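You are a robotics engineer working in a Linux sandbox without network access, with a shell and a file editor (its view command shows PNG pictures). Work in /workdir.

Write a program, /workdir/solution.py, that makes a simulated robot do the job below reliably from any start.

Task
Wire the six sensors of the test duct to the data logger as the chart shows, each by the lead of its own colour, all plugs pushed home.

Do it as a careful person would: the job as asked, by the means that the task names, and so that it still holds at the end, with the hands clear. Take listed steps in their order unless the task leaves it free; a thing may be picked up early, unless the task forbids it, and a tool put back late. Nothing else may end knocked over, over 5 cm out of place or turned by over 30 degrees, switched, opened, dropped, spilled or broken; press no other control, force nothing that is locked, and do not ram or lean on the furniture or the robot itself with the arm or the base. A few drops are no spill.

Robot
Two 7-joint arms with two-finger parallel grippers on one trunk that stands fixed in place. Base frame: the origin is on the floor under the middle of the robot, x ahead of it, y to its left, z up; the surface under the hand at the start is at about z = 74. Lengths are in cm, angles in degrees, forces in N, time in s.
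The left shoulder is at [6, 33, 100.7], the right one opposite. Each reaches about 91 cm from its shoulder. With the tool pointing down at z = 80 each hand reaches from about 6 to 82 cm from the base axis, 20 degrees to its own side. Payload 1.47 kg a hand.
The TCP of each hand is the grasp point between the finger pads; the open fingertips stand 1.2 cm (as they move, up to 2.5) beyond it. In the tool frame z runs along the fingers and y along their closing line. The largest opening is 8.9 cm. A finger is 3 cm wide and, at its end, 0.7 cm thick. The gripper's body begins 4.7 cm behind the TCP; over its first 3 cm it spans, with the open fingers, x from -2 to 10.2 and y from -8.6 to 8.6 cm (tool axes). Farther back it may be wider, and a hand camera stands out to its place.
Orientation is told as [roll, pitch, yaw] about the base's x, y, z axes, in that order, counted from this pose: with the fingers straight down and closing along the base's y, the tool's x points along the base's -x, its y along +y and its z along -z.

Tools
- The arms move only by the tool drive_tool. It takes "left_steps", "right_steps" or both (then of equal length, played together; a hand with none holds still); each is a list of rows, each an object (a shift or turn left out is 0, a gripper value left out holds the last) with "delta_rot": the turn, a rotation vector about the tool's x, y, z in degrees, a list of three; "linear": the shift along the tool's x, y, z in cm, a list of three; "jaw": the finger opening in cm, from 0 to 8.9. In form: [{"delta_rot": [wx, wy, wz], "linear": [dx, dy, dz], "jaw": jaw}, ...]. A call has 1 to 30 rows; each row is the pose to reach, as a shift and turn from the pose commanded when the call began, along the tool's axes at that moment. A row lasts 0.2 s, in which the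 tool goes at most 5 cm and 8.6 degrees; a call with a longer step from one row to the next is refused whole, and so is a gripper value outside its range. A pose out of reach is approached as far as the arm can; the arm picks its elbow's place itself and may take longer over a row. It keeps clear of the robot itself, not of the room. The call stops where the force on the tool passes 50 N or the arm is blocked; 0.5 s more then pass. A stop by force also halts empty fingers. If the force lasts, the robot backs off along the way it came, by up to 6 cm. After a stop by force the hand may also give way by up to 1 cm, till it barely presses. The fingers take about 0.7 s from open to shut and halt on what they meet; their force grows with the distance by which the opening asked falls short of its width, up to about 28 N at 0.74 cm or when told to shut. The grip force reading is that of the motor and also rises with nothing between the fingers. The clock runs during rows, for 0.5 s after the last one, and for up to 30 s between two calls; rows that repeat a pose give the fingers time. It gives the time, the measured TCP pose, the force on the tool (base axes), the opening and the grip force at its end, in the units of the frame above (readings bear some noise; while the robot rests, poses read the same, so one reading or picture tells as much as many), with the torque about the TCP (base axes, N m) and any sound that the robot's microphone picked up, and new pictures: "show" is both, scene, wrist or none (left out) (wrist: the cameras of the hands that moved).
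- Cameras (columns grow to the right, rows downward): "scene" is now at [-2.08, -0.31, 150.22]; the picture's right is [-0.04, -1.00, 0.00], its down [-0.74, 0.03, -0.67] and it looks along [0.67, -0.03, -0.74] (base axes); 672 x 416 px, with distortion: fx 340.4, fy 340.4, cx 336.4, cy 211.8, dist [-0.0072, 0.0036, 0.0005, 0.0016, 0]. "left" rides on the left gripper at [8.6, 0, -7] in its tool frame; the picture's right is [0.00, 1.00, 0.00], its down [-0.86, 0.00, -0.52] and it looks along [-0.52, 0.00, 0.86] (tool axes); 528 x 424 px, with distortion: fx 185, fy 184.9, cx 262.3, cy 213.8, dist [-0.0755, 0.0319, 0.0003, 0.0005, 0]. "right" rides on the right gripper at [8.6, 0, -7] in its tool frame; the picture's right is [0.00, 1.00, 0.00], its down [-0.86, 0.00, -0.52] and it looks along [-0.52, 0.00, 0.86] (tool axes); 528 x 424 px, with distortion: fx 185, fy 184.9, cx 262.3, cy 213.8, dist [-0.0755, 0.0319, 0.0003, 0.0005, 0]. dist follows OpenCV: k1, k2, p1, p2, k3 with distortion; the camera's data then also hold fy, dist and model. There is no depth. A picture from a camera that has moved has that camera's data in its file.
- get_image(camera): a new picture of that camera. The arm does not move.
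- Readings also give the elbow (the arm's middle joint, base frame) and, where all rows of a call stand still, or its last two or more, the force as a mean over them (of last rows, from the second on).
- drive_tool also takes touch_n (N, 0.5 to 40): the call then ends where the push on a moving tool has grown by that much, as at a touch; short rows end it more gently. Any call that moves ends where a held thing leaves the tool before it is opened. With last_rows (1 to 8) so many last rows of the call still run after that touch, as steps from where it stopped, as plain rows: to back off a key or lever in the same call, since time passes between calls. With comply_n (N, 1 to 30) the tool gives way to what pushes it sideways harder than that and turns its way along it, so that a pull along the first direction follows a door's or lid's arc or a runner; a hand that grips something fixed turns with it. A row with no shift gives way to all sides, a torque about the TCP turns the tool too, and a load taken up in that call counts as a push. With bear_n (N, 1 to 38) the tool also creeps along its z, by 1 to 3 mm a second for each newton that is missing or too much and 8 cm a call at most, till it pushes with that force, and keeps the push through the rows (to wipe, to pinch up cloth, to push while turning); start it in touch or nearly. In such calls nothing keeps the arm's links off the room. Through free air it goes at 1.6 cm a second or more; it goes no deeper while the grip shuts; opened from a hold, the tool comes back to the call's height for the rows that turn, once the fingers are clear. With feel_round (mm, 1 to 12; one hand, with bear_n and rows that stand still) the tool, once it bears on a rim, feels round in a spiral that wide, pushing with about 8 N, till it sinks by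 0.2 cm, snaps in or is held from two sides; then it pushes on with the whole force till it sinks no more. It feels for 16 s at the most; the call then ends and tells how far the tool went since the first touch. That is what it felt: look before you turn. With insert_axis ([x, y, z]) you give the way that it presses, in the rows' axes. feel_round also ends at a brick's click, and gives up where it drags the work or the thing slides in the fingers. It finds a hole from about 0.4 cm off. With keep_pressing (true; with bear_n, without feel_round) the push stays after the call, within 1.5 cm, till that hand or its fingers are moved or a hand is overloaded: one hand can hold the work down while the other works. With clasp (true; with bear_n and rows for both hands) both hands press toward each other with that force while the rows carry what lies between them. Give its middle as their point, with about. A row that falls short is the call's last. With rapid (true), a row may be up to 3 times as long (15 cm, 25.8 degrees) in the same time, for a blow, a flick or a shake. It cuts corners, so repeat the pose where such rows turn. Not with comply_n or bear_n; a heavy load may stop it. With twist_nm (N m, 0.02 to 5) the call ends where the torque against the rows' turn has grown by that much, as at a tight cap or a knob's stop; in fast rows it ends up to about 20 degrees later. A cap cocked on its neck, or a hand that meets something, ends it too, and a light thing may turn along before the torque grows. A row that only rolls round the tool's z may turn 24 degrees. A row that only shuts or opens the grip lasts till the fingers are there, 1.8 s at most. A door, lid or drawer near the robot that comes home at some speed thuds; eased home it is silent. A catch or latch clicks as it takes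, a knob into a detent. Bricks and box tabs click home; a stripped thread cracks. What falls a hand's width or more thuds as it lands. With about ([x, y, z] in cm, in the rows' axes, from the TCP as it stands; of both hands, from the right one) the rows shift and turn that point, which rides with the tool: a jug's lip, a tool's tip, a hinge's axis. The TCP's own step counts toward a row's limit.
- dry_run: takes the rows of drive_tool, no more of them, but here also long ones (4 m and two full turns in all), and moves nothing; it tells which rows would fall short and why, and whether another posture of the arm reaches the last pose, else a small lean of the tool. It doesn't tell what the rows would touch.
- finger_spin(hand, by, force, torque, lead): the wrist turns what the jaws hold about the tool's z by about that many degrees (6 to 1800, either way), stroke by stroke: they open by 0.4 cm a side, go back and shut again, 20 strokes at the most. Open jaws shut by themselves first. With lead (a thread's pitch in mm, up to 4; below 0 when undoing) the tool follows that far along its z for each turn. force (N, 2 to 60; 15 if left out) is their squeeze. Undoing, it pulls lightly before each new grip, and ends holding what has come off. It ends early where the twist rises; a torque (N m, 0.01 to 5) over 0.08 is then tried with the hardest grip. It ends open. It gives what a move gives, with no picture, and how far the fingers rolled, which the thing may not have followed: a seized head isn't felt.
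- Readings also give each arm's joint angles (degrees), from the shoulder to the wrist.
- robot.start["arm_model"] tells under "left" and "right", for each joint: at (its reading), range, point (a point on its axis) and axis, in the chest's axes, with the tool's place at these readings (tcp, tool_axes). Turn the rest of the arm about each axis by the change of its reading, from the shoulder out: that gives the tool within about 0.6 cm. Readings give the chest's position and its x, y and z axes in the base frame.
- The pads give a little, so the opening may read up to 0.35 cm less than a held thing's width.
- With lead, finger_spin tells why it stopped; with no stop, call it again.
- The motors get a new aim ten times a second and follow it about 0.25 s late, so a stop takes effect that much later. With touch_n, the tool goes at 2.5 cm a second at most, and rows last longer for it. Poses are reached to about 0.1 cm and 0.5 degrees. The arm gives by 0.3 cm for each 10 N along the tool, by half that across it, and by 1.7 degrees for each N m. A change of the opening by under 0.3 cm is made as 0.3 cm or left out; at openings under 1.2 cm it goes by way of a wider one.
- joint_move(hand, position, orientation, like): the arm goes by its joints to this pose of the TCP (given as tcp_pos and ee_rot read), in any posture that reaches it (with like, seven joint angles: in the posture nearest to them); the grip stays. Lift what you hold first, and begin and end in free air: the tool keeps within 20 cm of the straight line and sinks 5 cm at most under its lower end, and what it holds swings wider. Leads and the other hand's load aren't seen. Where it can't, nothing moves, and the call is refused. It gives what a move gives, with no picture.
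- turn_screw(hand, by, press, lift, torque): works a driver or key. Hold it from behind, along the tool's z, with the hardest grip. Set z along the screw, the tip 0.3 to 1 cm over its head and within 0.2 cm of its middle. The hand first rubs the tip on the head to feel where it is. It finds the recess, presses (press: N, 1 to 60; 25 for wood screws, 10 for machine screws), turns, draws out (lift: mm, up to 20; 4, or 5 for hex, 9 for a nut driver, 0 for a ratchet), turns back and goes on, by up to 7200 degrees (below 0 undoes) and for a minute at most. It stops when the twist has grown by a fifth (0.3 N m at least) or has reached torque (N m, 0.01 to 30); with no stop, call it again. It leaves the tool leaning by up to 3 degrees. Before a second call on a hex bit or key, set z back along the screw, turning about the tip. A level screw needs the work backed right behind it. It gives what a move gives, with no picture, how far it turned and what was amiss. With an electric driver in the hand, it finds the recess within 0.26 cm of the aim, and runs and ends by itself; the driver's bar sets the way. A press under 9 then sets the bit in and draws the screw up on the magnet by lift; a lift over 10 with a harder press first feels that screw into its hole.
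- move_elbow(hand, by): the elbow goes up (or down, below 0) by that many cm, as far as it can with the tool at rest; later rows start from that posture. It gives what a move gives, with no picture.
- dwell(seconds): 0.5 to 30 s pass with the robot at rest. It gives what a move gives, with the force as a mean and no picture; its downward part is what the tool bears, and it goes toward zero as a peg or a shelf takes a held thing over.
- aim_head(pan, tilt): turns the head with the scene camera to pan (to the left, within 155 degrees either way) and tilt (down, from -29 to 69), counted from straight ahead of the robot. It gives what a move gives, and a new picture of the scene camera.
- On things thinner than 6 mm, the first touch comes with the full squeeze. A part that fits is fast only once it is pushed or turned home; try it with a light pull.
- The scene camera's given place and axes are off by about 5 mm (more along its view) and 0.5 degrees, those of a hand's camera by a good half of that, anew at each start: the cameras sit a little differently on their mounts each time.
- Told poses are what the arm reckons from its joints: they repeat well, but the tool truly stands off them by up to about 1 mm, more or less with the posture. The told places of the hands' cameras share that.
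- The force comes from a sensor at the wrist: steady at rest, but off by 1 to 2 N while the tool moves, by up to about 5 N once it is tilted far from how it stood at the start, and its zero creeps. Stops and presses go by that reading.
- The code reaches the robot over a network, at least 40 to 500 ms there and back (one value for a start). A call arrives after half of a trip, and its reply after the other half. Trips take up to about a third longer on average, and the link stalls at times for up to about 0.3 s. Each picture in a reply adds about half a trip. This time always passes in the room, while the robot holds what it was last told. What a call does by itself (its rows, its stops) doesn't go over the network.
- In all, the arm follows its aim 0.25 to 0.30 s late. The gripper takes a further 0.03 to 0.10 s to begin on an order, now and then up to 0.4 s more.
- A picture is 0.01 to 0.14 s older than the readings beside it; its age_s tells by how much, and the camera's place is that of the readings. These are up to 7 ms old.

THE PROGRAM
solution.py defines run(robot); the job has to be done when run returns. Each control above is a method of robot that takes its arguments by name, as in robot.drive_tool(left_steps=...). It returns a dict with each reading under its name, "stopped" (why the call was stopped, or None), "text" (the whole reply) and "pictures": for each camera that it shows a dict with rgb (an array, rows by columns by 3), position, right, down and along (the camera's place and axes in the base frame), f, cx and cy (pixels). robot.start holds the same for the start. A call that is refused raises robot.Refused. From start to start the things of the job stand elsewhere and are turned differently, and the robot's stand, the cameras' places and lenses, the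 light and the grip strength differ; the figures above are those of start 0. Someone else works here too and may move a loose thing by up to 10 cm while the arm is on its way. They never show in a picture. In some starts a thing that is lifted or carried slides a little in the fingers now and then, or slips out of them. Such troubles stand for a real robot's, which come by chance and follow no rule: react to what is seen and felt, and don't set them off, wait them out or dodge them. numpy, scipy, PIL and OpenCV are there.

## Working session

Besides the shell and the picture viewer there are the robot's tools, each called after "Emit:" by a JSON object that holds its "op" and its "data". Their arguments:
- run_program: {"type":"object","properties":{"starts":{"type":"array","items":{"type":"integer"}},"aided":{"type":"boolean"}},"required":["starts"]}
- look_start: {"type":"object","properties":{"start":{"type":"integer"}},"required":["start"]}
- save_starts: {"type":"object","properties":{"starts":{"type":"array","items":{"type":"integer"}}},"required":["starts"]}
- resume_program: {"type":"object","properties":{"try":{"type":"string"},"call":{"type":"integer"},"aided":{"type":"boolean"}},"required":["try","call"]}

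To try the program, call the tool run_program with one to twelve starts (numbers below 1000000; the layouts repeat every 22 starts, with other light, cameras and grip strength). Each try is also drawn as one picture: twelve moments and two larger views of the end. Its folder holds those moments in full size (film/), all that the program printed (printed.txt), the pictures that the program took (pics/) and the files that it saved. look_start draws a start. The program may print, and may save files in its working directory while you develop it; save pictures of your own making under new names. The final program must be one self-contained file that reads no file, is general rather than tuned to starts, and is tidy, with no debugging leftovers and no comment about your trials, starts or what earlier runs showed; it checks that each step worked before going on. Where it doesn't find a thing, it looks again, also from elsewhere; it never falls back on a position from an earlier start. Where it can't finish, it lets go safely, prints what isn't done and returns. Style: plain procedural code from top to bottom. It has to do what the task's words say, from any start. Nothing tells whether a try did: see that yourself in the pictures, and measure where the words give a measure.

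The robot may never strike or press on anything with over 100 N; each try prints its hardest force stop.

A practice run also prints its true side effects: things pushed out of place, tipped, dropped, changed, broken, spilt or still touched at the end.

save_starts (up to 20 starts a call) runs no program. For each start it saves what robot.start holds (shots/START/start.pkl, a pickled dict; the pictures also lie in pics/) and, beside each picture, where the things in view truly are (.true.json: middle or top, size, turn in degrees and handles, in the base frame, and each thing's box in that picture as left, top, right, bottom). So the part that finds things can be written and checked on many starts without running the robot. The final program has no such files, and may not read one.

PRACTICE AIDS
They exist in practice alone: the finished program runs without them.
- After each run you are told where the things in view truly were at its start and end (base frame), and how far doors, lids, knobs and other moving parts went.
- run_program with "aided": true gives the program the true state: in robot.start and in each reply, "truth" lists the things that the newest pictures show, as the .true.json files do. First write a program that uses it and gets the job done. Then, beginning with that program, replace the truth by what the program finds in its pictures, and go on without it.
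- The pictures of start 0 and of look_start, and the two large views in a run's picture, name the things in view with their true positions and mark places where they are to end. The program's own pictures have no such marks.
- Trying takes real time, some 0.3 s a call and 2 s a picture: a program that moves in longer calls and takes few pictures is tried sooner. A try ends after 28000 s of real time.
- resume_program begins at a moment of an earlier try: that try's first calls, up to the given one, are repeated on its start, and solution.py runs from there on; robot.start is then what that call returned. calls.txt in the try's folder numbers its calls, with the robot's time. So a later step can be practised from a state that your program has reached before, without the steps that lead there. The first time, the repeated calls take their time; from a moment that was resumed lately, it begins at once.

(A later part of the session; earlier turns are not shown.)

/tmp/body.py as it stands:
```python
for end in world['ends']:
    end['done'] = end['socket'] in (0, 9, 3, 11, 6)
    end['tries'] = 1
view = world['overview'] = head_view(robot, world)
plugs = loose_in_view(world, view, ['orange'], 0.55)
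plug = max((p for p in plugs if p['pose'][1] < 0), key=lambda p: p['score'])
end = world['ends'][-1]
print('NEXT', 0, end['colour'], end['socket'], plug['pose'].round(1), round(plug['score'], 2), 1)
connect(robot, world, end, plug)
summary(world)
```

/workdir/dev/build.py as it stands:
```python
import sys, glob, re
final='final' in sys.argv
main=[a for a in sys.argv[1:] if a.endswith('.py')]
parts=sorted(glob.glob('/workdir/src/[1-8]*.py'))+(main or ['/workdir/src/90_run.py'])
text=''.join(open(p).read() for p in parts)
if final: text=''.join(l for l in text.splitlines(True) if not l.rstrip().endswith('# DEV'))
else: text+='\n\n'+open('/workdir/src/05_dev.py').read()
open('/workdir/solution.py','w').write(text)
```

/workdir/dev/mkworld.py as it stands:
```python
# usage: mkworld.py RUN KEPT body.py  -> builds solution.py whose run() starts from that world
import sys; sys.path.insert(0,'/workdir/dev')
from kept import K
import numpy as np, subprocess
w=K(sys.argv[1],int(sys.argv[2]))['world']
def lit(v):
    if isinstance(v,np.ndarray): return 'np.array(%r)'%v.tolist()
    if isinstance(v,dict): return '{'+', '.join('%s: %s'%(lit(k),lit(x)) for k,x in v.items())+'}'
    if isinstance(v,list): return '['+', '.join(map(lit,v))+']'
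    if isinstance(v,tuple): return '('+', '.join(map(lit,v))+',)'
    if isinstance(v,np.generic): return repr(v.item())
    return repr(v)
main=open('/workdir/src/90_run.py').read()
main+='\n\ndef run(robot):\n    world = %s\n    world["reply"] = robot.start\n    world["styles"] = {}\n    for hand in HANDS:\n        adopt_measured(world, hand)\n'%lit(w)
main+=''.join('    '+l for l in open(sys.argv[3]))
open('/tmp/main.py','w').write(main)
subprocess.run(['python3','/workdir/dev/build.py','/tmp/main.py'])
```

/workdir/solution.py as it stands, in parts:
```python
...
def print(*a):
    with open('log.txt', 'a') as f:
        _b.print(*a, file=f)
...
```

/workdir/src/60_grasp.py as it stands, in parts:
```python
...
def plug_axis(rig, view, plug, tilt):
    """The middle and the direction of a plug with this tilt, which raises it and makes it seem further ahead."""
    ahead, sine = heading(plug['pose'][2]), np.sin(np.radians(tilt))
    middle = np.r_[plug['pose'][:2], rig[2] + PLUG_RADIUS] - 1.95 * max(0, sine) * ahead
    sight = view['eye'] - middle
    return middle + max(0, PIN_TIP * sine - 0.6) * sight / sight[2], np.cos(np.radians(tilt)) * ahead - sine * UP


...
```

Emit:
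{"op": "resume_program", "data": {"try": "022_start129", "call": 145, "aided": true}}

```text
start 129: the program ran to its end; ended at 285 s after 24 calls; force stops 0; side effects: none; picture: runs/030_start129/film.png
truly, at the start (base frame, cm): red lead middle [41.7, 10.5, 74.4]; red plug middle [36.8, 45.7, 74.7], turned -171.0 degrees; red plug middle [45.7, -24.7, 74.7], turned 1.0 degrees; yellow lead middle [57.4, 6.8, 74.3]; yellow plug middle [56.9, 43.3, 74.7], turned -179.0 degrees; yellow plug middle [58.0, -29.8, 74.7], turned 1.0 degrees; green lead middle [43.2, -9.6, 74.3]; green plug middle [31.1, 25.3, 74.5], turned 22.0 degrees; green plug middle [49.0, -46.4, 74.7], turned -173.0 degrees; blue lead middle [60.0, -0.1, 74.3]; blue plug middle [59.7, 35.7, 74.7], turned 0.0 degrees; blue plug middle [60.3, -35.9, 74.7], turned -6.0 degrees; white lead middle [44.3, -3.5, 74.4]; white plug middle [42.1, 32.3, 74.7], turned 17.0 degrees; white plug middle [42.5, -39.8, 74.7], turned -179.0 degrees; orange lead middle [53.1, 13.7, 74.3]
truly, at the end (base frame, cm): red lead middle [41.4, 10.4, 74.4]; red plug middle [36.3, 45.6, 74.7], turned 9.0 degrees; red plug middle [43.1, -24.9, 74.7], turned 172.0 degrees; yellow lead middle [50.7, 9.0, 75.6]; yellow plug middle [64.5, 34.3, 79.0], turned -89.0 degrees; yellow plug middle [64.4, -10.0, 79.0], turned 104.0 degrees; green lead middle [44.8, -10.0, 74.4]; green plug middle [40.7, 27.0, 74.7], turned 13.0 degrees; green plug middle [49.1, -47.2, 74.7], turned -173.0 degrees; blue lead middle [50.3, 0.4, 75.8]; blue plug middle [64.5, 21.7, 79.0], turned -86.0 degrees; blue plug middle [64.4, -22.0, 79.0], turned 89.0 degrees; white lead middle [43.2, -3.3, 74.4]; white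 plug middle [42.0, 33.1, 74.7], turned 8.0 degrees; white plug middle [42.5, -39.8, 74.7], turned -179.0 degrees; orange lead middle [51.3, -15.6, 75.8]
DONE 6 tries 13 gaps [None, None, None, None, None, None, None, None, None, None, None, None]
```

```bash
cd /workdir; grep -v "^    [0-9]" runs/030_start129/log.txt; python3 dev/build.py final; awk 'length>120' solution.py | wc -l; grep -n "DEV\|print(" solution.py; python3 -c "import solution"; python3 -m pyflakes solution.py 2>&1 | head; wc -l solution.py
```

```text
  [pic 0 scene]
NEXT 0 orange 13 [ 52.5 -26.6 -52.5] 0.94 1
  [pic 1 right]
  locate orange [([52.12, -26.18, -46.0], np.float64(1.44))]
  [pic 2 right]
  locate orange [([52.02, -26.3, -32.5], np.float64(1.46))]
  [pic 3 right]
  locate orange [([52.28, -25.92, -62.5], np.float64(1.48))]
  tilt 28.8
  [pic 4 right]
  locate orange [([52.56, -26.52, -47.5], np.float64(1.28))]
  grasp [ 51.89 -25.85  76.88 -47.5    0.    23.81] beside 0.01
  touched 0.01 crowded False
  width 1.41 [0. 0. 0.]
  [pic 5 right]
  face -0.05 [ 1.5  2.2 -1.9] True
  probe [0. 0.] 0.29 [-7.9  3.2 -1.4]
  push [ -2.37 -38.8    6.67] [-13.    3.    0.6] False
  push [ -2.22 -38.79   6.68] [-15.7   2.7   1.3] True
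  seated right 13 [ 0.74  0.13 -0.01]
  posture right [-100.2, 58.5, 105.9, 98.7, -55.8, 98.6, -99.3] None
0
266:                print(f'The {hand} arm keeps its posture: {refusal}')
1350:        print('Nothing is wired: the logger and the sensors were not found.')
1355:        print('Nothing is wired: the chart could not be read.')
1361:            print('All six leads are plugged home at both ends.')
1373:        print(f'The job is broken off, since the robot refused a move: {refusal}')
1380:            print(f"Not done: the {end['colour']} lead is not plugged home at {place}.")
python3.13: No module named pyflakes
1380 solution.py
```

```bash
cd /workdir; for r in 023 024 025 026 027 028; do echo == $r; grep -E "tilt|grasp|face|seated|width" runs/${r}_start129/log.txt; done; for r in runs/029*; do echo == $r; grep -E "tilt" $r/log.txt | tr '\n' ' '; done
```

```text
== 023
  grasp [ 59.74 -34.97  76.96 -90.    14.    -5.  ] beside 0.0
  width 1.44 [ 0.3 -0.5  0.1]
  face 0.27 [ 0.6 -0.2  0.3] True
  seated right 11 [ 1.06  0.05 -0.01]
  grasp [ 59.04  34.38  76.85  90.   -10.    -5.  ] beside 0.0
  width 1.44 [0.1 0.  0. ]
  face 0.16 [ 1.1 -1.  -0.3] True
  seated left 3 [ 0.97 -0.04  0.02]
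  grasp [ 57.98 -28.99  76.61 -90.     0.    -5.  ] beside 0.0
  width 1.47 [ 0.1 -0.3  0.1]
  grasp [56.88 42.3  76.58 90.    0.   -5.  ] beside 0.0
  width 1.53 [ 0.1 -0.1  0.2]
  face 0.24 [-0.3 -0.1 -2.6] True
  seated left 0 [ 1.12  0.01 -0.08]
  grasp [54.49 49.98 76.58 88.    0.   -5.  ] beside 0.0
  width 1.47 [0.1 0.1 0.2]
  face 0.25 [ 1.5 -0.1 -0.4] True
  seated left 6 [ 0.95  0.03 -0.04]
  grasp [ 51.35 -22.98  76.61 -77.     0.    -5.  ] beside 0.262
  grasp [ 51.71 -15.64  76.61 -73.5    0.    -5.  ] beside 0.0
  width 1.47 [0.4 0.  0.6]
  face 0.33 [ 1.5  2.3 -2.2] True
  seated right 13 [ 1.12  0.11 -0.05]
  grasp [ 57.73 -28.61  76.61 -88.5    0.    -5.  ] beside 0.0
  width 1.41 [-0.1  0.1  0.3]
  face 0.15 [0.6 0.1 0.5] True
  seated right 9 [1.01 0.13 0.04]
  grasp [ 42.47 -38.77  76.61 -88.5    0.    -5.  ] beside 0.0
  width 1.41 [ 0.1 -0.1  0.4]
  face 0.26 [ 1.6  0.8 -0.5] True
  seated right 12 [1.   0.11 0.01]
  grasp [41.88 31.86 76.58 86.5   0.   -5.  ] beside 0.0
  width 1.41 [ 0.1 -0.1  0.2]
  face 0.27 [ 2.3 -0.5 -1.2] True
  seated left 7 [0.98 0.02 0.02]
  grasp [40.27 25.82 76.58 85.    0.   -5.  ] beside 0.0
  width 1.41 [0.  0.2 0.1]
  face 0.13 [ 0.2 -0.4 -1.1] True
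  seated left 5 [0.93 0.   0.01]
  grasp [ 48.85 -45.63  76.61 -85.     0.    -5.  ] beside 0.0
  width 1.41 [0.  0.2 0.2]
  face 0.3 [ 1.8  1.  -0.3] True
  seated right 10 [0.85 0.12 0.01]
  grasp [36.41 44.64 76.58 96.5   0.   -5.  ] beside 0.0
  width 1.41 [-0.1  0.1  0.1]
  face 0.29 [ 1.7  0.1 -0.2] True
  seated left 2 [ 1.04  0.02 -0.08]
  grasp [ 43.54 -24.79  76.61 -60.5    0.    -5.  ] beside 0.0
  width 1.41 [-0.1  0.1  0.6]
  face -0.0 [ 0.1  0.  -0.1] True
  seated right 8 [1.2  0.14 0.07]
== 024
left_gripper_width: 2.07
right_gripper_width: 1.41
head pan, tilt: [-3.7, 53.7]
== 025
== 026
== 027
  tilt 25.3
  grasp [ 52.51 -26.51  76.86 -47.5    0.    20.31] beside 0.01
  width 1.41 [ 0.2 -0.2  0.2]
  face 0.8 [-0.3 -0.1 -0.1] True
== 028
  tilt 24.1
  grasp [ 52.19 -26.05  76.84 -47.5    0.    19.15] beside 0.008
  width 1.41 [0.2 0.3 0.3]
  face 0.65 [2.9 1.7 0.6] True
  seated right 13 [1.3  0.12 0.12]
== runs/029_start12
  tilt 2.2   tilt 1.6   tilt 3.8   tilt -1.7   tilt -4.0   tilt 0.0   tilt -3.4   tilt -2.3   tilt -1.7   tilt -4.0   tilt -5.8   tilt -4.1   tilt -5.2   tilt 3.3   tilt 2.2   tilt -4.0   tilt -3.4   tilt -0.6   tilt -1.7 == runs/029_start19
  tilt -3.5   tilt -3.4   tilt -3.4   tilt 5.3   tilt -3.5   tilt -2.3   tilt -4.1   tilt -1.7   tilt -3.4   tilt -4.1   tilt -0.0   tilt -3.5   tilt -3.4   tilt 2.2   tilt -4.1   tilt -3.5   tilt -4.1   tilt -5.3   tilt -4.1   tilt -1.7   tilt -3.5 == runs/029_start2
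  tilt -4.0   tilt -4.0   tilt -4.0   tilt 10.2   tilt -5.1   tilt -0.0   tilt -4.0   tilt -3.4   tilt 3.7   tilt -6.3   tilt -7.6   tilt -4.0   tilt -3.4   tilt -3.5   tilt -1.7   tilt -5.8   tilt 1.6   tilt 2.2   tilt -1.7   tilt -3.4 == runs/029_start6
  tilt -3.4   tilt -2.2   tilt -2.3   tilt -0.0   tilt -1.7   tilt -3.5   tilt -2.3   tilt -0.6   tilt -1.7   tilt -3.4   tilt -4.0   tilt -4.0   tilt -1.7   tilt -3.4   tilt -3.4   tilt -4.0   tilt -4.0   tilt 3.2   tilt -2.2   tilt -0.0   tilt -2.2   tilt -0.0 
```

```bash
cd /workdir; sed -i 's/- 1.95 \* max(0, sine) \* ahead/- 1.4 * max(0, sine) * ahead/' src/60_grasp.py; python3 dev/mkworld.py 023_start129 12 /tmp/body.py; grep -n "max(0, sine)" solution.py
```

```text
946:    middle = np.r_[plug['pose'][:2], rig[2] + PLUG_RADIUS] - 1.4 * max(0, sine) * ahead
```

Emit:
{"op": "resume_program", "data": {"try": "022_start129", "call": 145, "aided": true}}

```text
start 129: the program ran to its end; ended at 283 s after 23 calls; force stops 0; side effects: none; picture: runs/031_start129/film.png
truly, at the start (base frame, cm): red lead middle [41.7, 10.5, 74.4]; red plug middle [36.8, 45.7, 74.7], turned -171.0 degrees; red plug middle [45.7, -24.7, 74.7], turned 1.0 degrees; yellow lead middle [57.4, 6.8, 74.3]; yellow plug middle [56.9, 43.3, 74.7], turned -179.0 degrees; yellow plug middle [58.0, -29.8, 74.7], turned 1.0 degrees; green lead middle [43.2, -9.6, 74.3]; green plug middle [31.1, 25.3, 74.5], turned 22.0 degrees; green plug middle [49.0, -46.4, 74.7], turned -173.0 degrees; blue lead middle [60.0, -0.1, 74.3]; blue plug middle [59.7, 35.7, 74.7], turned 0.0 degrees; blue plug middle [60.3, -35.9, 74.7], turned -6.0 degrees; white lead middle [44.3, -3.5, 74.4]; white plug middle [42.1,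 32.3, 74.7], turned 17.0 degrees; white plug middle [42.5, -39.8, 74.7], turned -179.0 degrees; orange lead middle [53.1, 13.7, 74.3]
truly, at the end (base frame, cm): red lead middle [41.4, 10.4, 74.4]; red plug middle [36.3, 45.6, 74.7], turned 9.0 degrees; red plug middle [43.1, -24.9, 74.7], turned 172.0 degrees; yellow lead middle [50.7, 9.0, 75.6]; yellow plug middle [64.5, 34.3, 79.0], turned -89.0 degrees; yellow plug middle [64.4, -10.0, 79.0], turned 104.0 degrees; green lead middle [44.8, -10.0, 74.4]; green plug middle [40.7, 27.0, 74.7], turned 13.0 degrees; green plug middle [49.1, -47.2, 74.7], turned -173.0 degrees; blue lead middle [50.3, 0.4, 75.8]; blue plug middle [64.5, 21.7, 79.0], turned -87.0 degrees; blue plug middle [64.4, -22.0, 79.0], turned 88.0 degrees; white lead middle [43.2, -3.3, 74.4]; white plug middle [42.1, 33.1, 74.7], turned 8.0 degrees; white plug middle [42.5, -39.8, 74.7], turned -179.0 degrees; orange lead middle [51.3, -15.9, 75.8]
DONE 6 tries 13 gaps [None, None, None, None, None, None, None, None, None, None, None, None]
```

```bash
cd /workdir; grep -v "^    [0-9]" runs/031_start129/log.txt; python3 dev/build.py final; awk 'length>120' solution.py | wc -l; grep -c "DEV" solution.py; python3 -c "import solution"; rm -rf dev/src_v19; cp -r src dev/src_v19; cp solution.py dev/solution_v19.py
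python3 - <<'E'
import ast,re
t=open('/workdir/solution.py').read()
tree=ast.parse(t)
names=[n.name for n in tree.body if isinstance(n,ast.FunctionDef)]
for n in tree.body:
    if isinstance(n,ast.Assign):
        for tg in n.targets:
            for x in ast.walk(tg):
                if isinstance(x,ast.Name): names.append(x.id)
for n in names:
    if len(re.findall(r'\b'+n+r'\b',t))<2: print('unused',n)
# unused args / locals, undefined names
import builtins
glob=set(names)|set(dir(builtins))|{'cv2','np','least_squares','linear_sum_assignment','Rotation'}
for f in tree.body:
    if isinstance(f,ast.FunctionDef):
        st=set();ld=set()
        for x in ast.walk(f):
            if isinstance(x,ast.Name): (st if isinstance(x.ctx,ast.Store) else ld).add(x.id)
            elif isinstance(x,ast.arg): st.add(x.arg)
            elif isinstance(x,ast.FunctionDef) and x is not f: st.add(x.name)
            elif isinstance(x,ast.ExceptHandler) and x.name: st.add(x.name)
        if st-ld-{'_'}: print(f.name,'unused',st-ld-{'_'})
        if ld-st-glob: print(f.name,'undefined',ld-st-glob)
E
```

```text
  [pic 0 scene]
NEXT 0 orange 13 [ 52.5 -26.6 -52.5] 0.94 1
  [pic 1 right]
  locate orange [([52.14, -26.12, -45.5], np.float64(1.43))]
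  [pic 2 right]
  locate orange [([52.0, -26.24, -32.5], np.float64(1.47))]
  [pic 3 right]
  locate orange [([52.3, -25.92, -62.0], np.float64(1.48))]
  tilt 28.5
  [pic 4 right]
  locate orange [([52.58, -26.52, -47.5], np.float64(1.28))]
  grasp [ 52.09 -26.04  76.88 -47.5    0.    23.49] beside 0.009
  touched 0.01 crowded False
  width 1.35 [0.1 0.1 0.6]
  [pic 5 right]
  face 0.11 [ 0.6  1.7 -1.9] True
  probe [0. 0.] 0.45 [-8.1  2.9  0.3]
  push [ -1.98 -38.82   6.69] [-10.4   2.8   1.5] True
  seated right 13 [0.94 0.1  0.03]
  posture right [-100.0, 58.2, 105.7, 98.6, -56.0, 98.6, -99.3] None
0
0
unused run
```

Emit:
{"op": "run_program", "data": {"starts": [132,133,134,135,136,137,138,139,140,141,142]}}

```text
start 132: the program ran to its end; ended at 614 s after 340 calls; force stops 0; side effects: none; picture: runs/032_start132/film.png
truly, at the start (base frame, cm): red lead middle [46.0, 1.2, 74.4]; red plug middle [49.2, 36.8, 74.7], turned -4.0 degrees; red plug middle [43.5, -34.4, 74.7], turned 180.0 degrees; yellow lead middle [64.9, -3.9, 74.3]; yellow plug middle [66.5, 32.6, 74.7], turned 178.0 degrees; yellow plug middle [63.3, -40.5, 74.7], turned -3.0 degrees; green lead middle [44.6, -13.7, 74.3]; green plug middle [41.7, 22.9, 74.7], turned 0.0 degrees; green plug middle [47.7, -50.5, 74.7], turned -178.0 degrees; blue lead middle [47.9, -0.8, 74.4]; blue plug middle [41.9, 34.1, 74.7], turned -174.0 degrees; blue plug middle [54.9, -35.4, 74.7], turned 18.0 degrees; white lead middle [50.2, -9.2, 74.3]; white plug middle [51.4, 27.2, 74.7], turned -3.0 degrees; white plug middle [49.0, -45.5, 74.7], turned -4.0 degrees; orange lead middle [57.2, -5.2, 74.3]
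truly, at the end (base frame, cm): red lead middle [52.0, 5.0, 76.2]; red plug middle [69.5, 20.9, 79.0], turned -89.0 degrees; red plug middle [69.4, -9.0, 79.0], turned -92.0 degrees; yellow lead middle [54.3, 6.8, 76.0]; yellow plug middle [69.4, 29.3, 79.0], turned 87.0 degrees; yellow plug middle [69.5, -15.0, 79.0], turned 92.0 degrees; green lead middle [51.1, -6.9, 76.1]; green plug middle [69.5, 8.3, 79.0], turned 87.0 degrees; green plug middle [69.5, -21.0, 79.0], turned 89.0 degrees; blue lead middle [54.6, -2.5, 76.0]; blue plug middle [69.4, 16.7, 79.0], turned -91.0 degrees; blue plug middle [69.3, -26.9, 79.0], turned -96.0 degrees; white lead middle [53.5, -14.0, 75.8]; white plug middle [69.4, -0.1, 79.0], turned -86.0 degrees; white plug middle [69.4, -33.0, 78.9], turned 95.0 degrees; orange lead middle [53.1, -16.1, 75.7]
All six leads are plugged home at both ends.

start 133: the program ran to its end; ended at 597 s after 342 calls; force stops 0; side effects: none; picture: runs/032_start133/film.png
truly, at the start (base frame, cm): red lead middle [52.6, 4.0, 74.3]; red plug middle [54.8, 39.7, 74.7], turned 177.0 degrees; red plug middle [50.5, -31.7, 74.7], turned -4.0 degrees; yellow lead middle [59.9, -4.9, 74.4]; yellow plug middle [60.8, 31.6, 74.7], turned -2.0 degrees; yellow plug middle [54.0, -40.3, 74.7], turned 154.0 degrees; green lead middle [35.8, -9.8, 74.3]; green plug middle [35.1, 27.6, 74.7], turned -179.0 degrees; green plug middle [36.5, -47.1, 74.7], turned 1.0 degrees; blue lead middle [49.4, -9.9, 74.3]; blue plug middle [49.1, 25.9, 74.7], turned 0.0 degrees; blue plug middle [49.7, -45.7, 74.7], turned -120.0 degrees; white lead middle [40.1, 6.1, 74.3]; white plug middle [41.9, 42.6, 74.7], turned -3.0 degrees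; white plug middle [38.3, -30.5, 74.7], turned 177.0 degrees; orange lead middle [58.9, -13.8, 74.3]
truly, at the end (base frame, cm): red lead middle [47.0, 5.5, 75.8]; red plug middle [64.5, 20.9, 79.0], turned -89.0 degrees; red plug middle [64.5, -9.0, 79.0], turned -92.0 degrees; yellow lead middle [51.8, 8.1, 76.0]; yellow plug middle [64.5, 29.3, 79.0], turned -89.0 degrees; yellow plug middle [64.3, -15.0, 79.0], turned -89.0 degrees; green lead middle [46.0, -7.5, 76.0]; green plug middle [64.4, 8.3, 79.0], turned -84.0 degrees; green plug middle [64.4, -21.0, 79.0], turned -91.0 degrees; blue lead middle [49.6, -7.3, 75.6]; blue plug middle [64.5, 16.7, 79.0], turned 27.0 degrees; blue plug middle [64.4, -27.0, 78.9], turned -95.0 degrees; white lead middle [47.0, -15.8, 75.9]; white plug middle [64.5, -0.1, 79.0], turned -90.0 degrees; white plug middle [64.4, -33.0, 79.0], turned -91.0 degrees; orange lead middle [51.7, -12.5, 75.6]
All six leads are plugged home at both ends.

start 134: the program ran to its end; ended at 565 s after 316 calls; force stops 0; side effects: none; picture: runs/032_start134/film.png
truly, at the start (base frame, cm): red lead middle [48.3, 2.9, 74.3]; red plug middle [46.5, 38.7, 74.7], turned -177.0 degrees; red plug middle [50.2, -32.8, 74.7], turned 3.0 degrees; yellow lead middle [61.0, 3.6, 74.4]; yellow plug middle [54.3, 38.9, 74.7], turned 10.0 degrees; yellow plug middle [68.2, -31.7, 74.7], turned -178.0 degrees; green lead middle [41.0, -7.1, 74.3]; green plug middle [42.1, 30.3, 74.7], turned 178.0 degrees; green plug middle [39.9, -44.5, 74.7], turned -2.0 degrees; blue lead middle [67.4, -6.6, 74.4]; blue plug middle [68.5, 28.8, 74.7], turned -2.0 degrees; blue plug middle [64.6, -41.7, 74.7], turned -175.0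 degrees; white lead middle [50.4, -7.2, 74.3]; white plug middle [54.8, 28.3, 74.7], turned 157.0 degrees; white plug middle [52.2, -43.7, 74.7], turned 4.0 degrees; orange lead middle [60.9, -7.9, 74.3]
truly, at the end (base frame, cm): red lead middle [52.0, 5.9, 75.9]; red plug middle [69.3, 20.9, 79.0], turned -88.0 degrees; red plug middle [69.5, -9.0, 79.0], turned -91.0 degrees; yellow lead middle [55.9, 5.1, 75.9]; yellow plug middle [69.5, 29.3, 79.0], turned -89.0 degrees; yellow plug middle [69.4, -15.0, 79.0], turned 93.0 degrees; green lead middle [51.1, -6.3, 76.0]; green plug middle [69.5, 8.3, 79.0], turned 28.0 degrees; green plug middle [69.5, -21.0, 79.0], turned -89.0 degrees; blue lead middle [54.4, -7.2, 75.7]; blue plug middle [69.4, 16.6, 79.0], turned -86.0 degrees; blue plug middle [69.3, -27.0, 79.0], turned -93.0 degrees; white lead middle [52.4, -14.6, 75.8]; white plug middle [69.4, -0.1, 79.0], turned 89.0 degrees; white plug middle [69.5, -33.0, 79.0], turned 91.0 degrees; orange lead middle [57.2, -11.2, 76.0]
All six leads are plugged home at both ends.

start 135: the program ran to its end; ended at 493 s after 307 calls; force stops 0; side effects: none; picture: runs/032_start135/film.png
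truly, at the start (base frame, cm): red lead middle [54.5, 6.1, 74.5]; red plug middle [48.7, 41.2, 74.7], turned 6.0 degrees; red plug middle [55.6, -29.0, 74.7], turned 172.0 degrees; yellow lead middle [65.1, 4.8, 74.3]; yellow plug middle [62.4, 41.3, 74.7], turned -176.0 degrees; yellow plug middle [67.8, -31.6, 74.7], turned 4.0 degrees; green lead middle [46.9, -7.9, 74.4]; green plug middle [48.1, 28.8, 74.7], turned -11.0 degrees; green plug middle [45.8, -44.8, 74.7], turned 178.0 degrees; blue lead middle [52.5, -4.4, 74.3]; blue plug middle [51.2, 31.0, 74.7], turned 17.0 degrees; blue plug middle [50.0, -40.0, 74.7], turned 174.0 degrees; white lead middle [47.8, 11.6, 74.6]; white plug middle [54.0, 46.9, 74.7], turned 161.0 degrees; white plug middle [44.4, -24.4, 74.7], turned 2.0 degrees; orange lead middle [58.2, -0.7, 74.3]
truly, at the end (base frame, cm): red lead middle [54.4, 5.9, 76.1]; red plug middle [69.4, 25.9, 79.0], turned -88.0 degrees; red plug middle [69.4, -4.0, 79.0], turned -91.0 degrees; yellow lead middle [55.5, 13.1, 75.5]; yellow plug middle [69.4, 34.3, 78.9], turned -89.0 degrees; yellow plug middle [69.5, -10.0, 79.0], turned -92.0 degrees; green lead middle [51.3, -3.4, 75.7]; green plug middle [69.5, 13.3, 79.0], turned -87.0 degrees; green plug middle [69.4, -16.0, 79.0], turned -92.0 degrees; blue lead middle [54.4, -1.0, 75.7]; blue plug middle [69.5, 21.7, 79.0], turned 89.0 degrees; blue plug middle [69.5, -22.0, 79.0], turned -117.0 degrees; white lead middle [53.9, -7.1, 76.3]; white plug middle [69.4, 4.9, 79.0], turned -91.0 degrees; white plug middle [69.5, -28.0, 79.0], turned 91.0 degrees; orange lead middle [54.8, -9.0, 75.4]
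All six leads are plugged home at both ends.

start 136: the program ran to its end; ended at 516 s after 285 calls; force stops 0; side effects: none; picture: runs/032_start136/film.png
truly, at the start (base frame, cm): red lead middle [50.4, 0.1, 74.3]; red plug middle [50.0, 35.9, 74.7], turned -175.0 degrees; red plug middle [50.4, -35.7, 74.7], turned 0.0 degrees; yellow lead middle [57.1, 9.1, 74.4]; yellow plug middle [52.7, 45.3, 74.7], turned -173.0 degrees; yellow plug middle [67.6, -25.0, 74.7], turned 38.0 degrees; green lead middle [47.1, -8.7, 74.5]; green plug middle [41.1, 27.6, 74.7], turned 7.0 degrees; green plug middle [50.5, -45.3, 74.7], turned -173.0 degrees; blue lead middle [53.5, -4.9, 74.3]; blue plug middle [48.9, 30.4, 74.7], turned 14.0 degrees; blue plug middle [54.2, -40.6, 74.7], turned -179.0 degrees; white lead middle [46.4, 5.0, 74.3]; white plug middle [46.2, 41.1, 74.7], turned 0.0 degrees; white plug middle [45.5, -30.9, 74.7], turned -174.0 degrees; orange lead middle [62.0, -0.4, 74.3]
truly, at the end (base frame, cm): red lead middle [52.4, 8.3, 75.8]; red plug middle [69.5, 25.9, 79.0], turned 73.0 degrees; red plug middle [69.3, -4.0, 79.0], turned -91.0 degrees; yellow lead middle [53.9, 11.0, 75.6]; yellow plug middle [69.5, 34.3, 79.0], turned -88.0 degrees; yellow plug middle [69.3, -10.0, 79.0], turned 93.0 degrees; green lead middle [52.6, -6.7, 76.1]; green plug middle [69.3, 13.3, 79.0], turned -89.0 degrees; green plug middle [69.5, -16.0, 79.0], turned -89.0 degrees; blue lead middle [54.4, -0.9, 75.8]; blue plug middle [69.4, 21.7, 79.0], turned -88.0 degrees; blue plug middle [69.4, -22.0, 79.0], turned -92.0 degrees; white lead middle [52.1, -9.7, 75.9]; white plug middle [69.4, 4.9, 79.0], turned -89.0 degrees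; white plug middle [69.4, -28.0, 79.0], turned -92.0 degrees; orange lead middle [55.1, -9.6, 75.8]
All six leads are plugged home at both ends.

start 137: the program ran to its end; ended at 583 s after 322 calls; force stops 0; side effects: none; picture: runs/032_start137/film.png
truly, at the start (base frame, cm): red lead middle [60.8, -14.9, 74.3]; red plug middle [67.3, 20.2, 74.7], turned 173.0 degrees; red plug middle [54.3, -49.9, 74.7], turned 174.0 degrees; yellow lead middle [52.2, 4.4, 74.3]; yellow plug middle [52.5, 41.0, 74.7], turned 180.0 degrees; yellow plug middle [52.0, -32.1, 74.7], turned 0.0 degrees; green lead middle [43.3, -12.0, 74.3]; green plug middle [40.1, 25.2, 74.7], turned -175.0 degrees; green plug middle [46.5, -49.3, 74.7], turned 4.0 degrees; blue lead middle [64.2, -12.5, 74.4]; blue plug middle [64.8, 22.8, 74.7], turned 168.0 degrees; blue plug middle [64.2, -48.0, 74.7], turned -1.0 degrees; white lead middle [46.0, -6.3, 74.3]; white plug middle [47.2, 30.3, 74.7], turned -2.0 degrees; white plug middle [44.8, -42.8, 74.8], turned -133.0 degrees; orange lead middle [59.7, -2.6, 74.4]
truly, at the end (base frame, cm): red lead middle [55.1, 0.6, 75.9]; red plug middle [69.4, 20.9, 78.9], turned -85.0 degrees; red plug middle [69.4, -9.0, 79.0], turned -90.0 degrees; yellow lead middle [53.8, 6.8, 76.0]; yellow plug middle [69.5, 29.3, 79.0], turned -88.0 degrees; yellow plug middle [69.4, -15.0, 79.0], turned -90.0 degrees; green lead middle [51.0, -6.6, 75.9]; green plug middle [69.5, 8.3, 79.0], turned -89.0 degrees; green plug middle [69.3, -21.0, 79.0], turned -91.0 degrees; blue lead middle [54.8, -5.6, 75.8]; blue plug middle [69.5, 16.7, 79.0], turned -90.0 degrees; blue plug middle [69.5, -27.0, 79.0], turned 92.0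 degrees; white lead middle [52.1, -15.1, 75.9]; white plug middle [69.3, -0.1, 79.0], turned -89.0 degrees; white plug middle [69.3, -33.0, 79.0], turned -90.0 degrees; orange lead middle [54.8, -13.7, 76.0]
All six leads are plugged home at both ends.

start 138: the program ran to its end; ended at 721 s after 384 calls; force stops 0; side effects: none; picture: runs/032_start138/film.png
truly, at the start (base frame, cm): red lead middle [43.9, 8.8, 74.3]; red plug middle [49.6, 44.0, 74.7], turned 173.0 degrees; red plug middle [38.3, -26.4, 74.7], turned -9.0 degrees; yellow lead middle [58.7, 0.1, 74.3]; yellow plug middle [57.7, 36.6, 74.7], turned -178.0 degrees; yellow plug middle [59.7, -36.5, 74.7], turned 1.0 degrees; green lead middle [32.7, -9.6, 74.3]; green plug middle [31.8, 27.8, 74.7], turned -178.0 degrees; green plug middle [33.8, -46.9, 74.7], turned 1.0 degrees; blue lead middle [46.8, -9.1, 74.5]; blue plug middle [41.1, 25.7, 74.7], turned -172.0 degrees; blue plug middle [50.3, -44.3, 74.7], turned 6.0 degrees; white lead middle [46.2, 6.7, 74.4]; white plug middle [44.8, 42.9, 74.7], turned 172.0 degrees; white plug middle [45.5, -29.5, 74.7], turned -14.0 degrees; orange lead middle [46.7, -2.5, 74.4]
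truly, at the end (base frame, cm): red lead middle [43.9, 6.0, 75.8]; red plug middle [59.4, 25.9, 79.0], turned 87.0 degrees; red plug middle [59.4, -4.0, 79.0], turned 92.0 degrees; yellow lead middle [48.8, 6.6, 75.6]; yellow plug middle [59.5, 34.2, 79.0], turned -84.0 degrees; yellow plug middle [59.5, -10.0, 79.0], turned -88.0 degrees; green lead middle [41.2, -1.7, 75.8]; green plug middle [59.5, 13.3, 79.0], turned -56.0 degrees; green plug middle [59.5, -16.0, 79.0], turned -90.0 degrees; blue lead middle [45.0, -0.2, 76.0]; blue plug middle [59.4, 21.7, 79.0], turned -87.0 degrees; blue plug middle [59.4, -21.9, 79.0], turned 91.0 degrees; white lead middle [44.8, -5.0, 75.9]; white plug middle [59.5, 4.9, 79.0], turned -90.0 degrees; white plug middle [59.5, -28.0, 79.0], turned -90.0 degrees; orange lead middle [43.7, -11.2, 75.6]
All six leads are plugged home at both ends.

start 139: the program ran to its end; ended at 722 s after 340 calls; force stops 0; side effects: none; picture: runs/032_start139/film.png
truly, at the start (base frame, cm): red lead middle [57.7, -27.3, 74.4]; red plug middle [58.1, 8.3, 74.7], turned -3.0 degrees; red plug middle [58.6, -63.0, 74.7], turned -178.0 degrees; yellow lead middle [57.7, -2.0, 74.4]; yellow plug middle [50.6, 33.7, 74.7], turned 9.0 degrees; yellow plug middle [64.7, -37.9, 74.7], turned -169.0 degrees; green lead middle [49.7, -25.2, 74.3]; green plug middle [51.9, 12.2, 74.7], turned 177.0 degrees; green plug middle [47.6, -62.5, 74.7], turned -3.0 degrees; blue lead middle [64.3, -12.6, 74.3]; blue plug middle [61.8, 23.1, 74.7], turned 3.0 degrees; blue plug middle [66.8, -48.3, 74.7], turned 2.0 degrees; white lead middle [46.2, -8.5, 74.3]; white plug middle [48.2, 28.0, 74.7], turned -3.0 degrees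; white plug middle [44.2, -45.0, 74.7], turned 177.0 degrees; orange lead middle [55.4, -13.3, 74.4]
truly, at the end (base frame, cm): red lead middle [54.3, -10.0, 75.9]; red plug middle [69.5, 10.9, 79.0], turned -85.0 degrees; red plug middle [69.4, -19.0, 79.0], turned -88.0 degrees; yellow lead middle [56.2, -6.4, 76.4]; yellow plug middle [69.4, 19.2, 79.0], turned 92.0 degrees; yellow plug middle [69.5, -25.0, 79.0], turned -93.0 degrees; green lead middle [52.5, -13.4, 75.8]; green plug middle [69.3, -1.7, 79.0], turned 87.0 degrees; green plug middle [69.4, -31.0, 79.0], turned 92.0 degrees; blue lead middle [54.6, -14.7, 75.6]; blue plug middle [69.4, 6.7, 78.9], turned -83.0 degrees; blue plug middle [69.5, -37.0, 79.0], turned -92.0 degrees; white lead middle [51.9, -26.0, 76.0]; white plug middle [69.4, -10.1, 79.0], turned -90.0 degrees; white plug middle [69.5, -43.0, 79.0], turned -91.0 degrees; orange lead middle [58.7, -19.9, 76.7]
All six leads are plugged home at both ends.

start 140: the program ran to its end; ended at 470 s after 287 calls; force stops 0; side effects: none; picture: runs/032_start140/film.png
truly, at the start (base frame, cm): red lead middle [51.0, -18.7, 74.4]; red plug middle [50.7, 17.0, 74.7], turned -1.0 degrees; red plug middle [50.8, -54.3, 74.7], turned -177.0 degrees; yellow lead middle [56.3, 0.0, 74.5]; yellow plug middle [52.6, 35.1, 74.7], turned -3.0 degrees; yellow plug middle [56.3, -35.2, 74.7], turned 177.0 degrees; green lead middle [36.9, 2.5, 74.3]; green plug middle [38.2, 39.8, 74.7], turned 178.0 degrees; green plug middle [35.7, -34.9, 74.7], turned -2.0 degrees; blue lead middle [59.0, -0.6, 74.3]; blue plug middle [56.4, 35.1, 74.7], turned 4.0 degrees; blue plug middle [61.6, -36.3, 74.7], turned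 -174.0 degrees; white lead middle [40.8, -6.3, 74.3]; white plug middle [41.3, 30.2, 74.7], turned -1.0 degrees; white plug middle [40.3, -42.9, 74.7], turned 179.0 degrees; orange lead middle [53.6, -10.1, 74.4]
truly, at the end (base frame, cm): red lead middle [52.1, -6.8, 76.3]; red plug middle [64.3, 15.9, 79.0], turned -88.0 degrees; red plug middle [64.3, -14.0, 79.0], turned -88.0 degrees; yellow lead middle [49.1, 0.3, 75.8]; yellow plug middle [64.3, 24.3, 79.0], turned -86.0 degrees; yellow plug middle [64.5, -20.0, 79.0], turned -92.0 degrees; green lead middle [46.1, -10.7, 75.9]; green plug middle [64.5, 3.3, 79.0], turned -90.0 degrees; green plug middle [64.4, -26.0, 79.0], turned 86.0 degrees; blue lead middle [49.8, -9.8, 75.7]; blue plug middle [64.5, 11.7, 79.0], turned -85.0 degrees; blue plug middle [64.5, -32.0, 79.0], turned -91.0 degrees; white lead middle [47.0, -21.1, 75.8]; white plug middle [64.5, -5.1, 79.0], turned -88.0 degrees; white plug middle [64.5, -38.0, 79.0], turned -90.0 degrees; orange lead middle [51.4, -17.2, 75.5]
All six leads are plugged home at both ends.

start 141: the program ran to its end; ended at 522 s after 313 calls; force stops 0; side effects: none; picture: runs/032_start141/film.png
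truly, at the start (base frame, cm): red lead middle [57.3, -24.3, 74.3]; red plug middle [58.6, 11.4, 74.7], turned 178.0 degrees; red plug middle [56.0, -60.1, 74.7], turned -2.0 degrees; yellow lead middle [61.6, -20.9, 74.3]; yellow plug middle [62.7, 15.6, 74.7], turned 178.0 degrees; yellow plug middle [60.5, -57.5, 74.7], turned -2.0 degrees; green lead middle [36.2, -21.4, 74.3]; green plug middle [37.2, 15.9, 74.7], turned 179.0 degrees; green plug middle [35.3, -58.8, 74.7], turned -2.0 degrees; blue lead middle [54.5, -4.8, 74.5]; blue plug middle [49.9, 30.3, 74.7], turned 5.0 degrees; blue plug middle [58.3, -40.0, 74.7], turned -170.0 degrees; white lead middle [41.7, -10.4, 74.3]; white plug middle [41.8, 26.2, 74.7], turned 0.0 degrees; white plug middle [41.7, -47.0, 74.7], turned 180.0 degrees; orange lead middle [55.0, -2.0, 74.3]
truly, at the end (base frame, cm): red lead middle [49.6, -10.2, 76.0]; red plug middle [64.4, 10.9, 79.0], turned 87.0 degrees; red plug middle [64.5, -19.0, 79.0], turned 92.0 degrees; yellow lead middle [49.8, -5.5, 75.8]; yellow plug middle [64.5, 19.3, 79.0], turned -85.0 degrees; yellow plug middle [64.4, -25.0, 79.0], turned -95.0 degrees; green lead middle [46.0, -16.8, 76.0]; green plug middle [64.5, -1.7, 79.0], turned 77.0 degrees; green plug middle [64.4, -31.0, 79.0], turned -89.0 degrees; blue lead middle [49.5, -13.6, 75.7]; blue plug middle [64.5, 6.7, 79.0], turned -89.0 degrees; blue plug middle [64.4, -37.0, 79.0], turned -95.0 degrees; white lead middle [47.1, -25.8, 76.0]; white plug middle [64.5, -10.1, 79.0], turned -90.0 degrees; white plug middle [64.4, -43.0, 79.0], turned -92.0 degrees; orange lead middle [51.1, -22.1, 76.0]
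All six leads are plugged home at both ends.

start 142: the program ran to its end; ended at 702 s after 351 calls; force stops 0; side effects: none; picture: runs/032_start142/film.png
truly, at the start (base frame, cm): red lead middle [57.3, -4.1, 74.4]; red plug middle [50.4, 30.2, 74.7], turned 6.0 degrees; red plug middle [63.0, -38.1, 74.7], turned 171.0 degrees; yellow lead middle [66.9, -17.0, 74.3]; yellow plug middle [65.2, 19.6, 74.7], turned -177.0 degrees; yellow plug middle [68.5, -53.5, 74.7], turned 3.0 degrees; green lead middle [44.9, 2.3, 74.3]; green plug middle [46.9, 39.7, 74.7], turned -2.0 degrees; green plug middle [43.0, -35.0, 74.7], turned -3.0 degrees; blue lead middle [59.3, -7.4, 74.4]; blue plug middle [63.5, 27.8, 74.7], turned 172.0 degrees; blue plug middle [53.8, -42.3, 74.7], turned -4.0 degrees; white lead middle [48.9, -16.4, 74.4]; white plug middle [41.0, 19.0, 74.7], turned 24.0 degrees; white plug middle [52.7, -52.8, 74.7], turned -173.0 degrees; orange lead middle [57.2, -10.2, 74.3]
truly, at the end (base frame, cm): red lead middle [54.1, -2.4, 75.8]; red plug middle [69.4, 15.9, 79.0], turned 87.0 degrees; red plug middle [69.5, -14.0, 79.0], turned 90.0 degrees; yellow lead middle [54.5, 1.9, 75.6]; yellow plug middle [69.5, 24.3, 79.0], turned 88.0 degrees; yellow plug middle [69.4, -20.0, 79.0], turned 95.0 degrees; green lead middle [52.6, -8.0, 75.8]; green plug middle [69.5, 3.3, 79.0], turned -90.0 degrees; green plug middle [69.5, -26.0, 79.0], turned -136.0 degrees; blue lead middle [55.0, -8.5, 75.7]; blue plug middle [69.5, 11.7, 79.0], turned 88.0 degrees; blue plug middle [69.3, -32.0, 79.0], turned 89.0 degrees; white lead middle [54.7, -15.2, 76.3]; white plug middle [69.5, -5.1, 79.0], turned -90.0 degrees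; white plug middle [69.4, -38.0, 79.0], turned -92.0 degrees; orange lead middle [55.7, -17.6, 76.2]
All six leads are plugged home at both ends.
```

```bash
cd /workdir; cmp solution.py dev/solution_v19.py && echo same_as_v19; cat dev/orange.py; python3 dev/orange.py /tmp/o.png runs/032_start*; for r in runs/032_start*; do echo $r; cat $r/printed.txt; done
```

```text
same_as_v19
"""Montage of the last inspection pictures of the orange plugs, rectified at socket height, and retry counts."""
import sys, glob, json, os
import numpy as np, cv2
sys.path.insert(0, '/workdir')
import importlib.util
spec = importlib.util.spec_from_file_location('S', '/workdir/dev/solution_v18.py'); S = importlib.util.module_from_spec(spec); spec.loader.exec_module(S)

def load(path):
    d = json.load(open(path[:-4] + '.json'))
    d['rgb'] = cv2.imread(path)[..., ::-1].copy()
    for k in ('position', 'right', 'down', 'along'):
        d[k] = np.array(d[k], float)
    return d

tiles = []
for run in sys.argv[2:]:
    row = []
    for hand, k in (('left', -2), ('right', -1)):
        pic = load(sorted(glob.glob(f'{run}/pics/*_{hand}.png'))[k])
        cam = S.camera(pic)
        t = (79 - cam['position'][2]) / pic['along'][2]
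        mid = cam['position'] + t * pic['along']
        x0 = round((cam['position'][0] + 15) / 5) * 5
        pts = S.plane_points(np.array([cam['position'][0] + 17.5, cam['position'][1] + (5.5 if hand == 'left' else 9), 79.0]), [0, -1, 0], [-1, 0, 0], 12.4, 8, 0.04)
        img = S.rectify(cam, pts)[0].astype(np.uint8).copy()
        cv2.putText(img, os.path.basename(run)[4:] + ' ' + hand, (3, 195), 0, 0.45, (255, 255, 0), 1)
        row.append(img)
    tiles.append(np.hstack(row))
    # carry pictures: the camera is low (pin before a socket)
    carries = sum(1 for f in glob.glob(f'{run}/pics/*_left.json') + glob.glob(f'{run}/pics/*_right.json')
                  if 86.5 < json.load(open(f))['position'][2] < 89.5)
    print(run, 'scene pictures', len(glob.glob(f'{run}/pics/*_scene.png')), 'low pictures', carries)
while len(tiles) % 2:
    tiles.append(np.zeros_like(tiles[0]))
cv2.imwrite(sys.argv[1], np.vstack([np.hstack(tiles[i:i + 2]) for i in range(0, len(tiles), 2)])[..., ::-1])
runs/032_start132 scene pictures 14 low pictures 30
runs/032_start133 scene pictures 16 low pictures 30
runs/032_start134 scene pictures 14 low pictures 28
runs/032_start135 scene pictures 14 low pictures 28
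runs/032_start136 scene pictures 14 low pictures 26
runs/032_start137 scene pictures 14 low pictures 29
runs/032_start138 scene pictures 17 low pictures 28
runs/032_start139 scene pictures 14 low pictures 30
runs/032_start140 scene pictures 14 low pictures 26
runs/032_start141 scene pictures 14 low pictures 28
runs/032_start142 scene pictures 15 low pictures 31
runs/032_start132
All six leads are plugged home at both ends.
runs/032_start133
All six leads are plugged home at both ends.
runs/032_start134
All six leads are plugged home at both ends.
runs/032_start135
All six leads are plugged home at both ends.
runs/032_start136
All six leads are plugged home at both ends.
runs/032_start137
All six leads are plugged home at both ends.
runs/032_start138
All six leads are plugged home at both ends.
runs/032_start139
All six leads are plugged home at both ends.
runs/032_start140
All six leads are plugged home at both ends.
runs/032_start141
All six leads are plugged home at both ends.
runs/032_start142
All six leads are plugged home at both ends.
```

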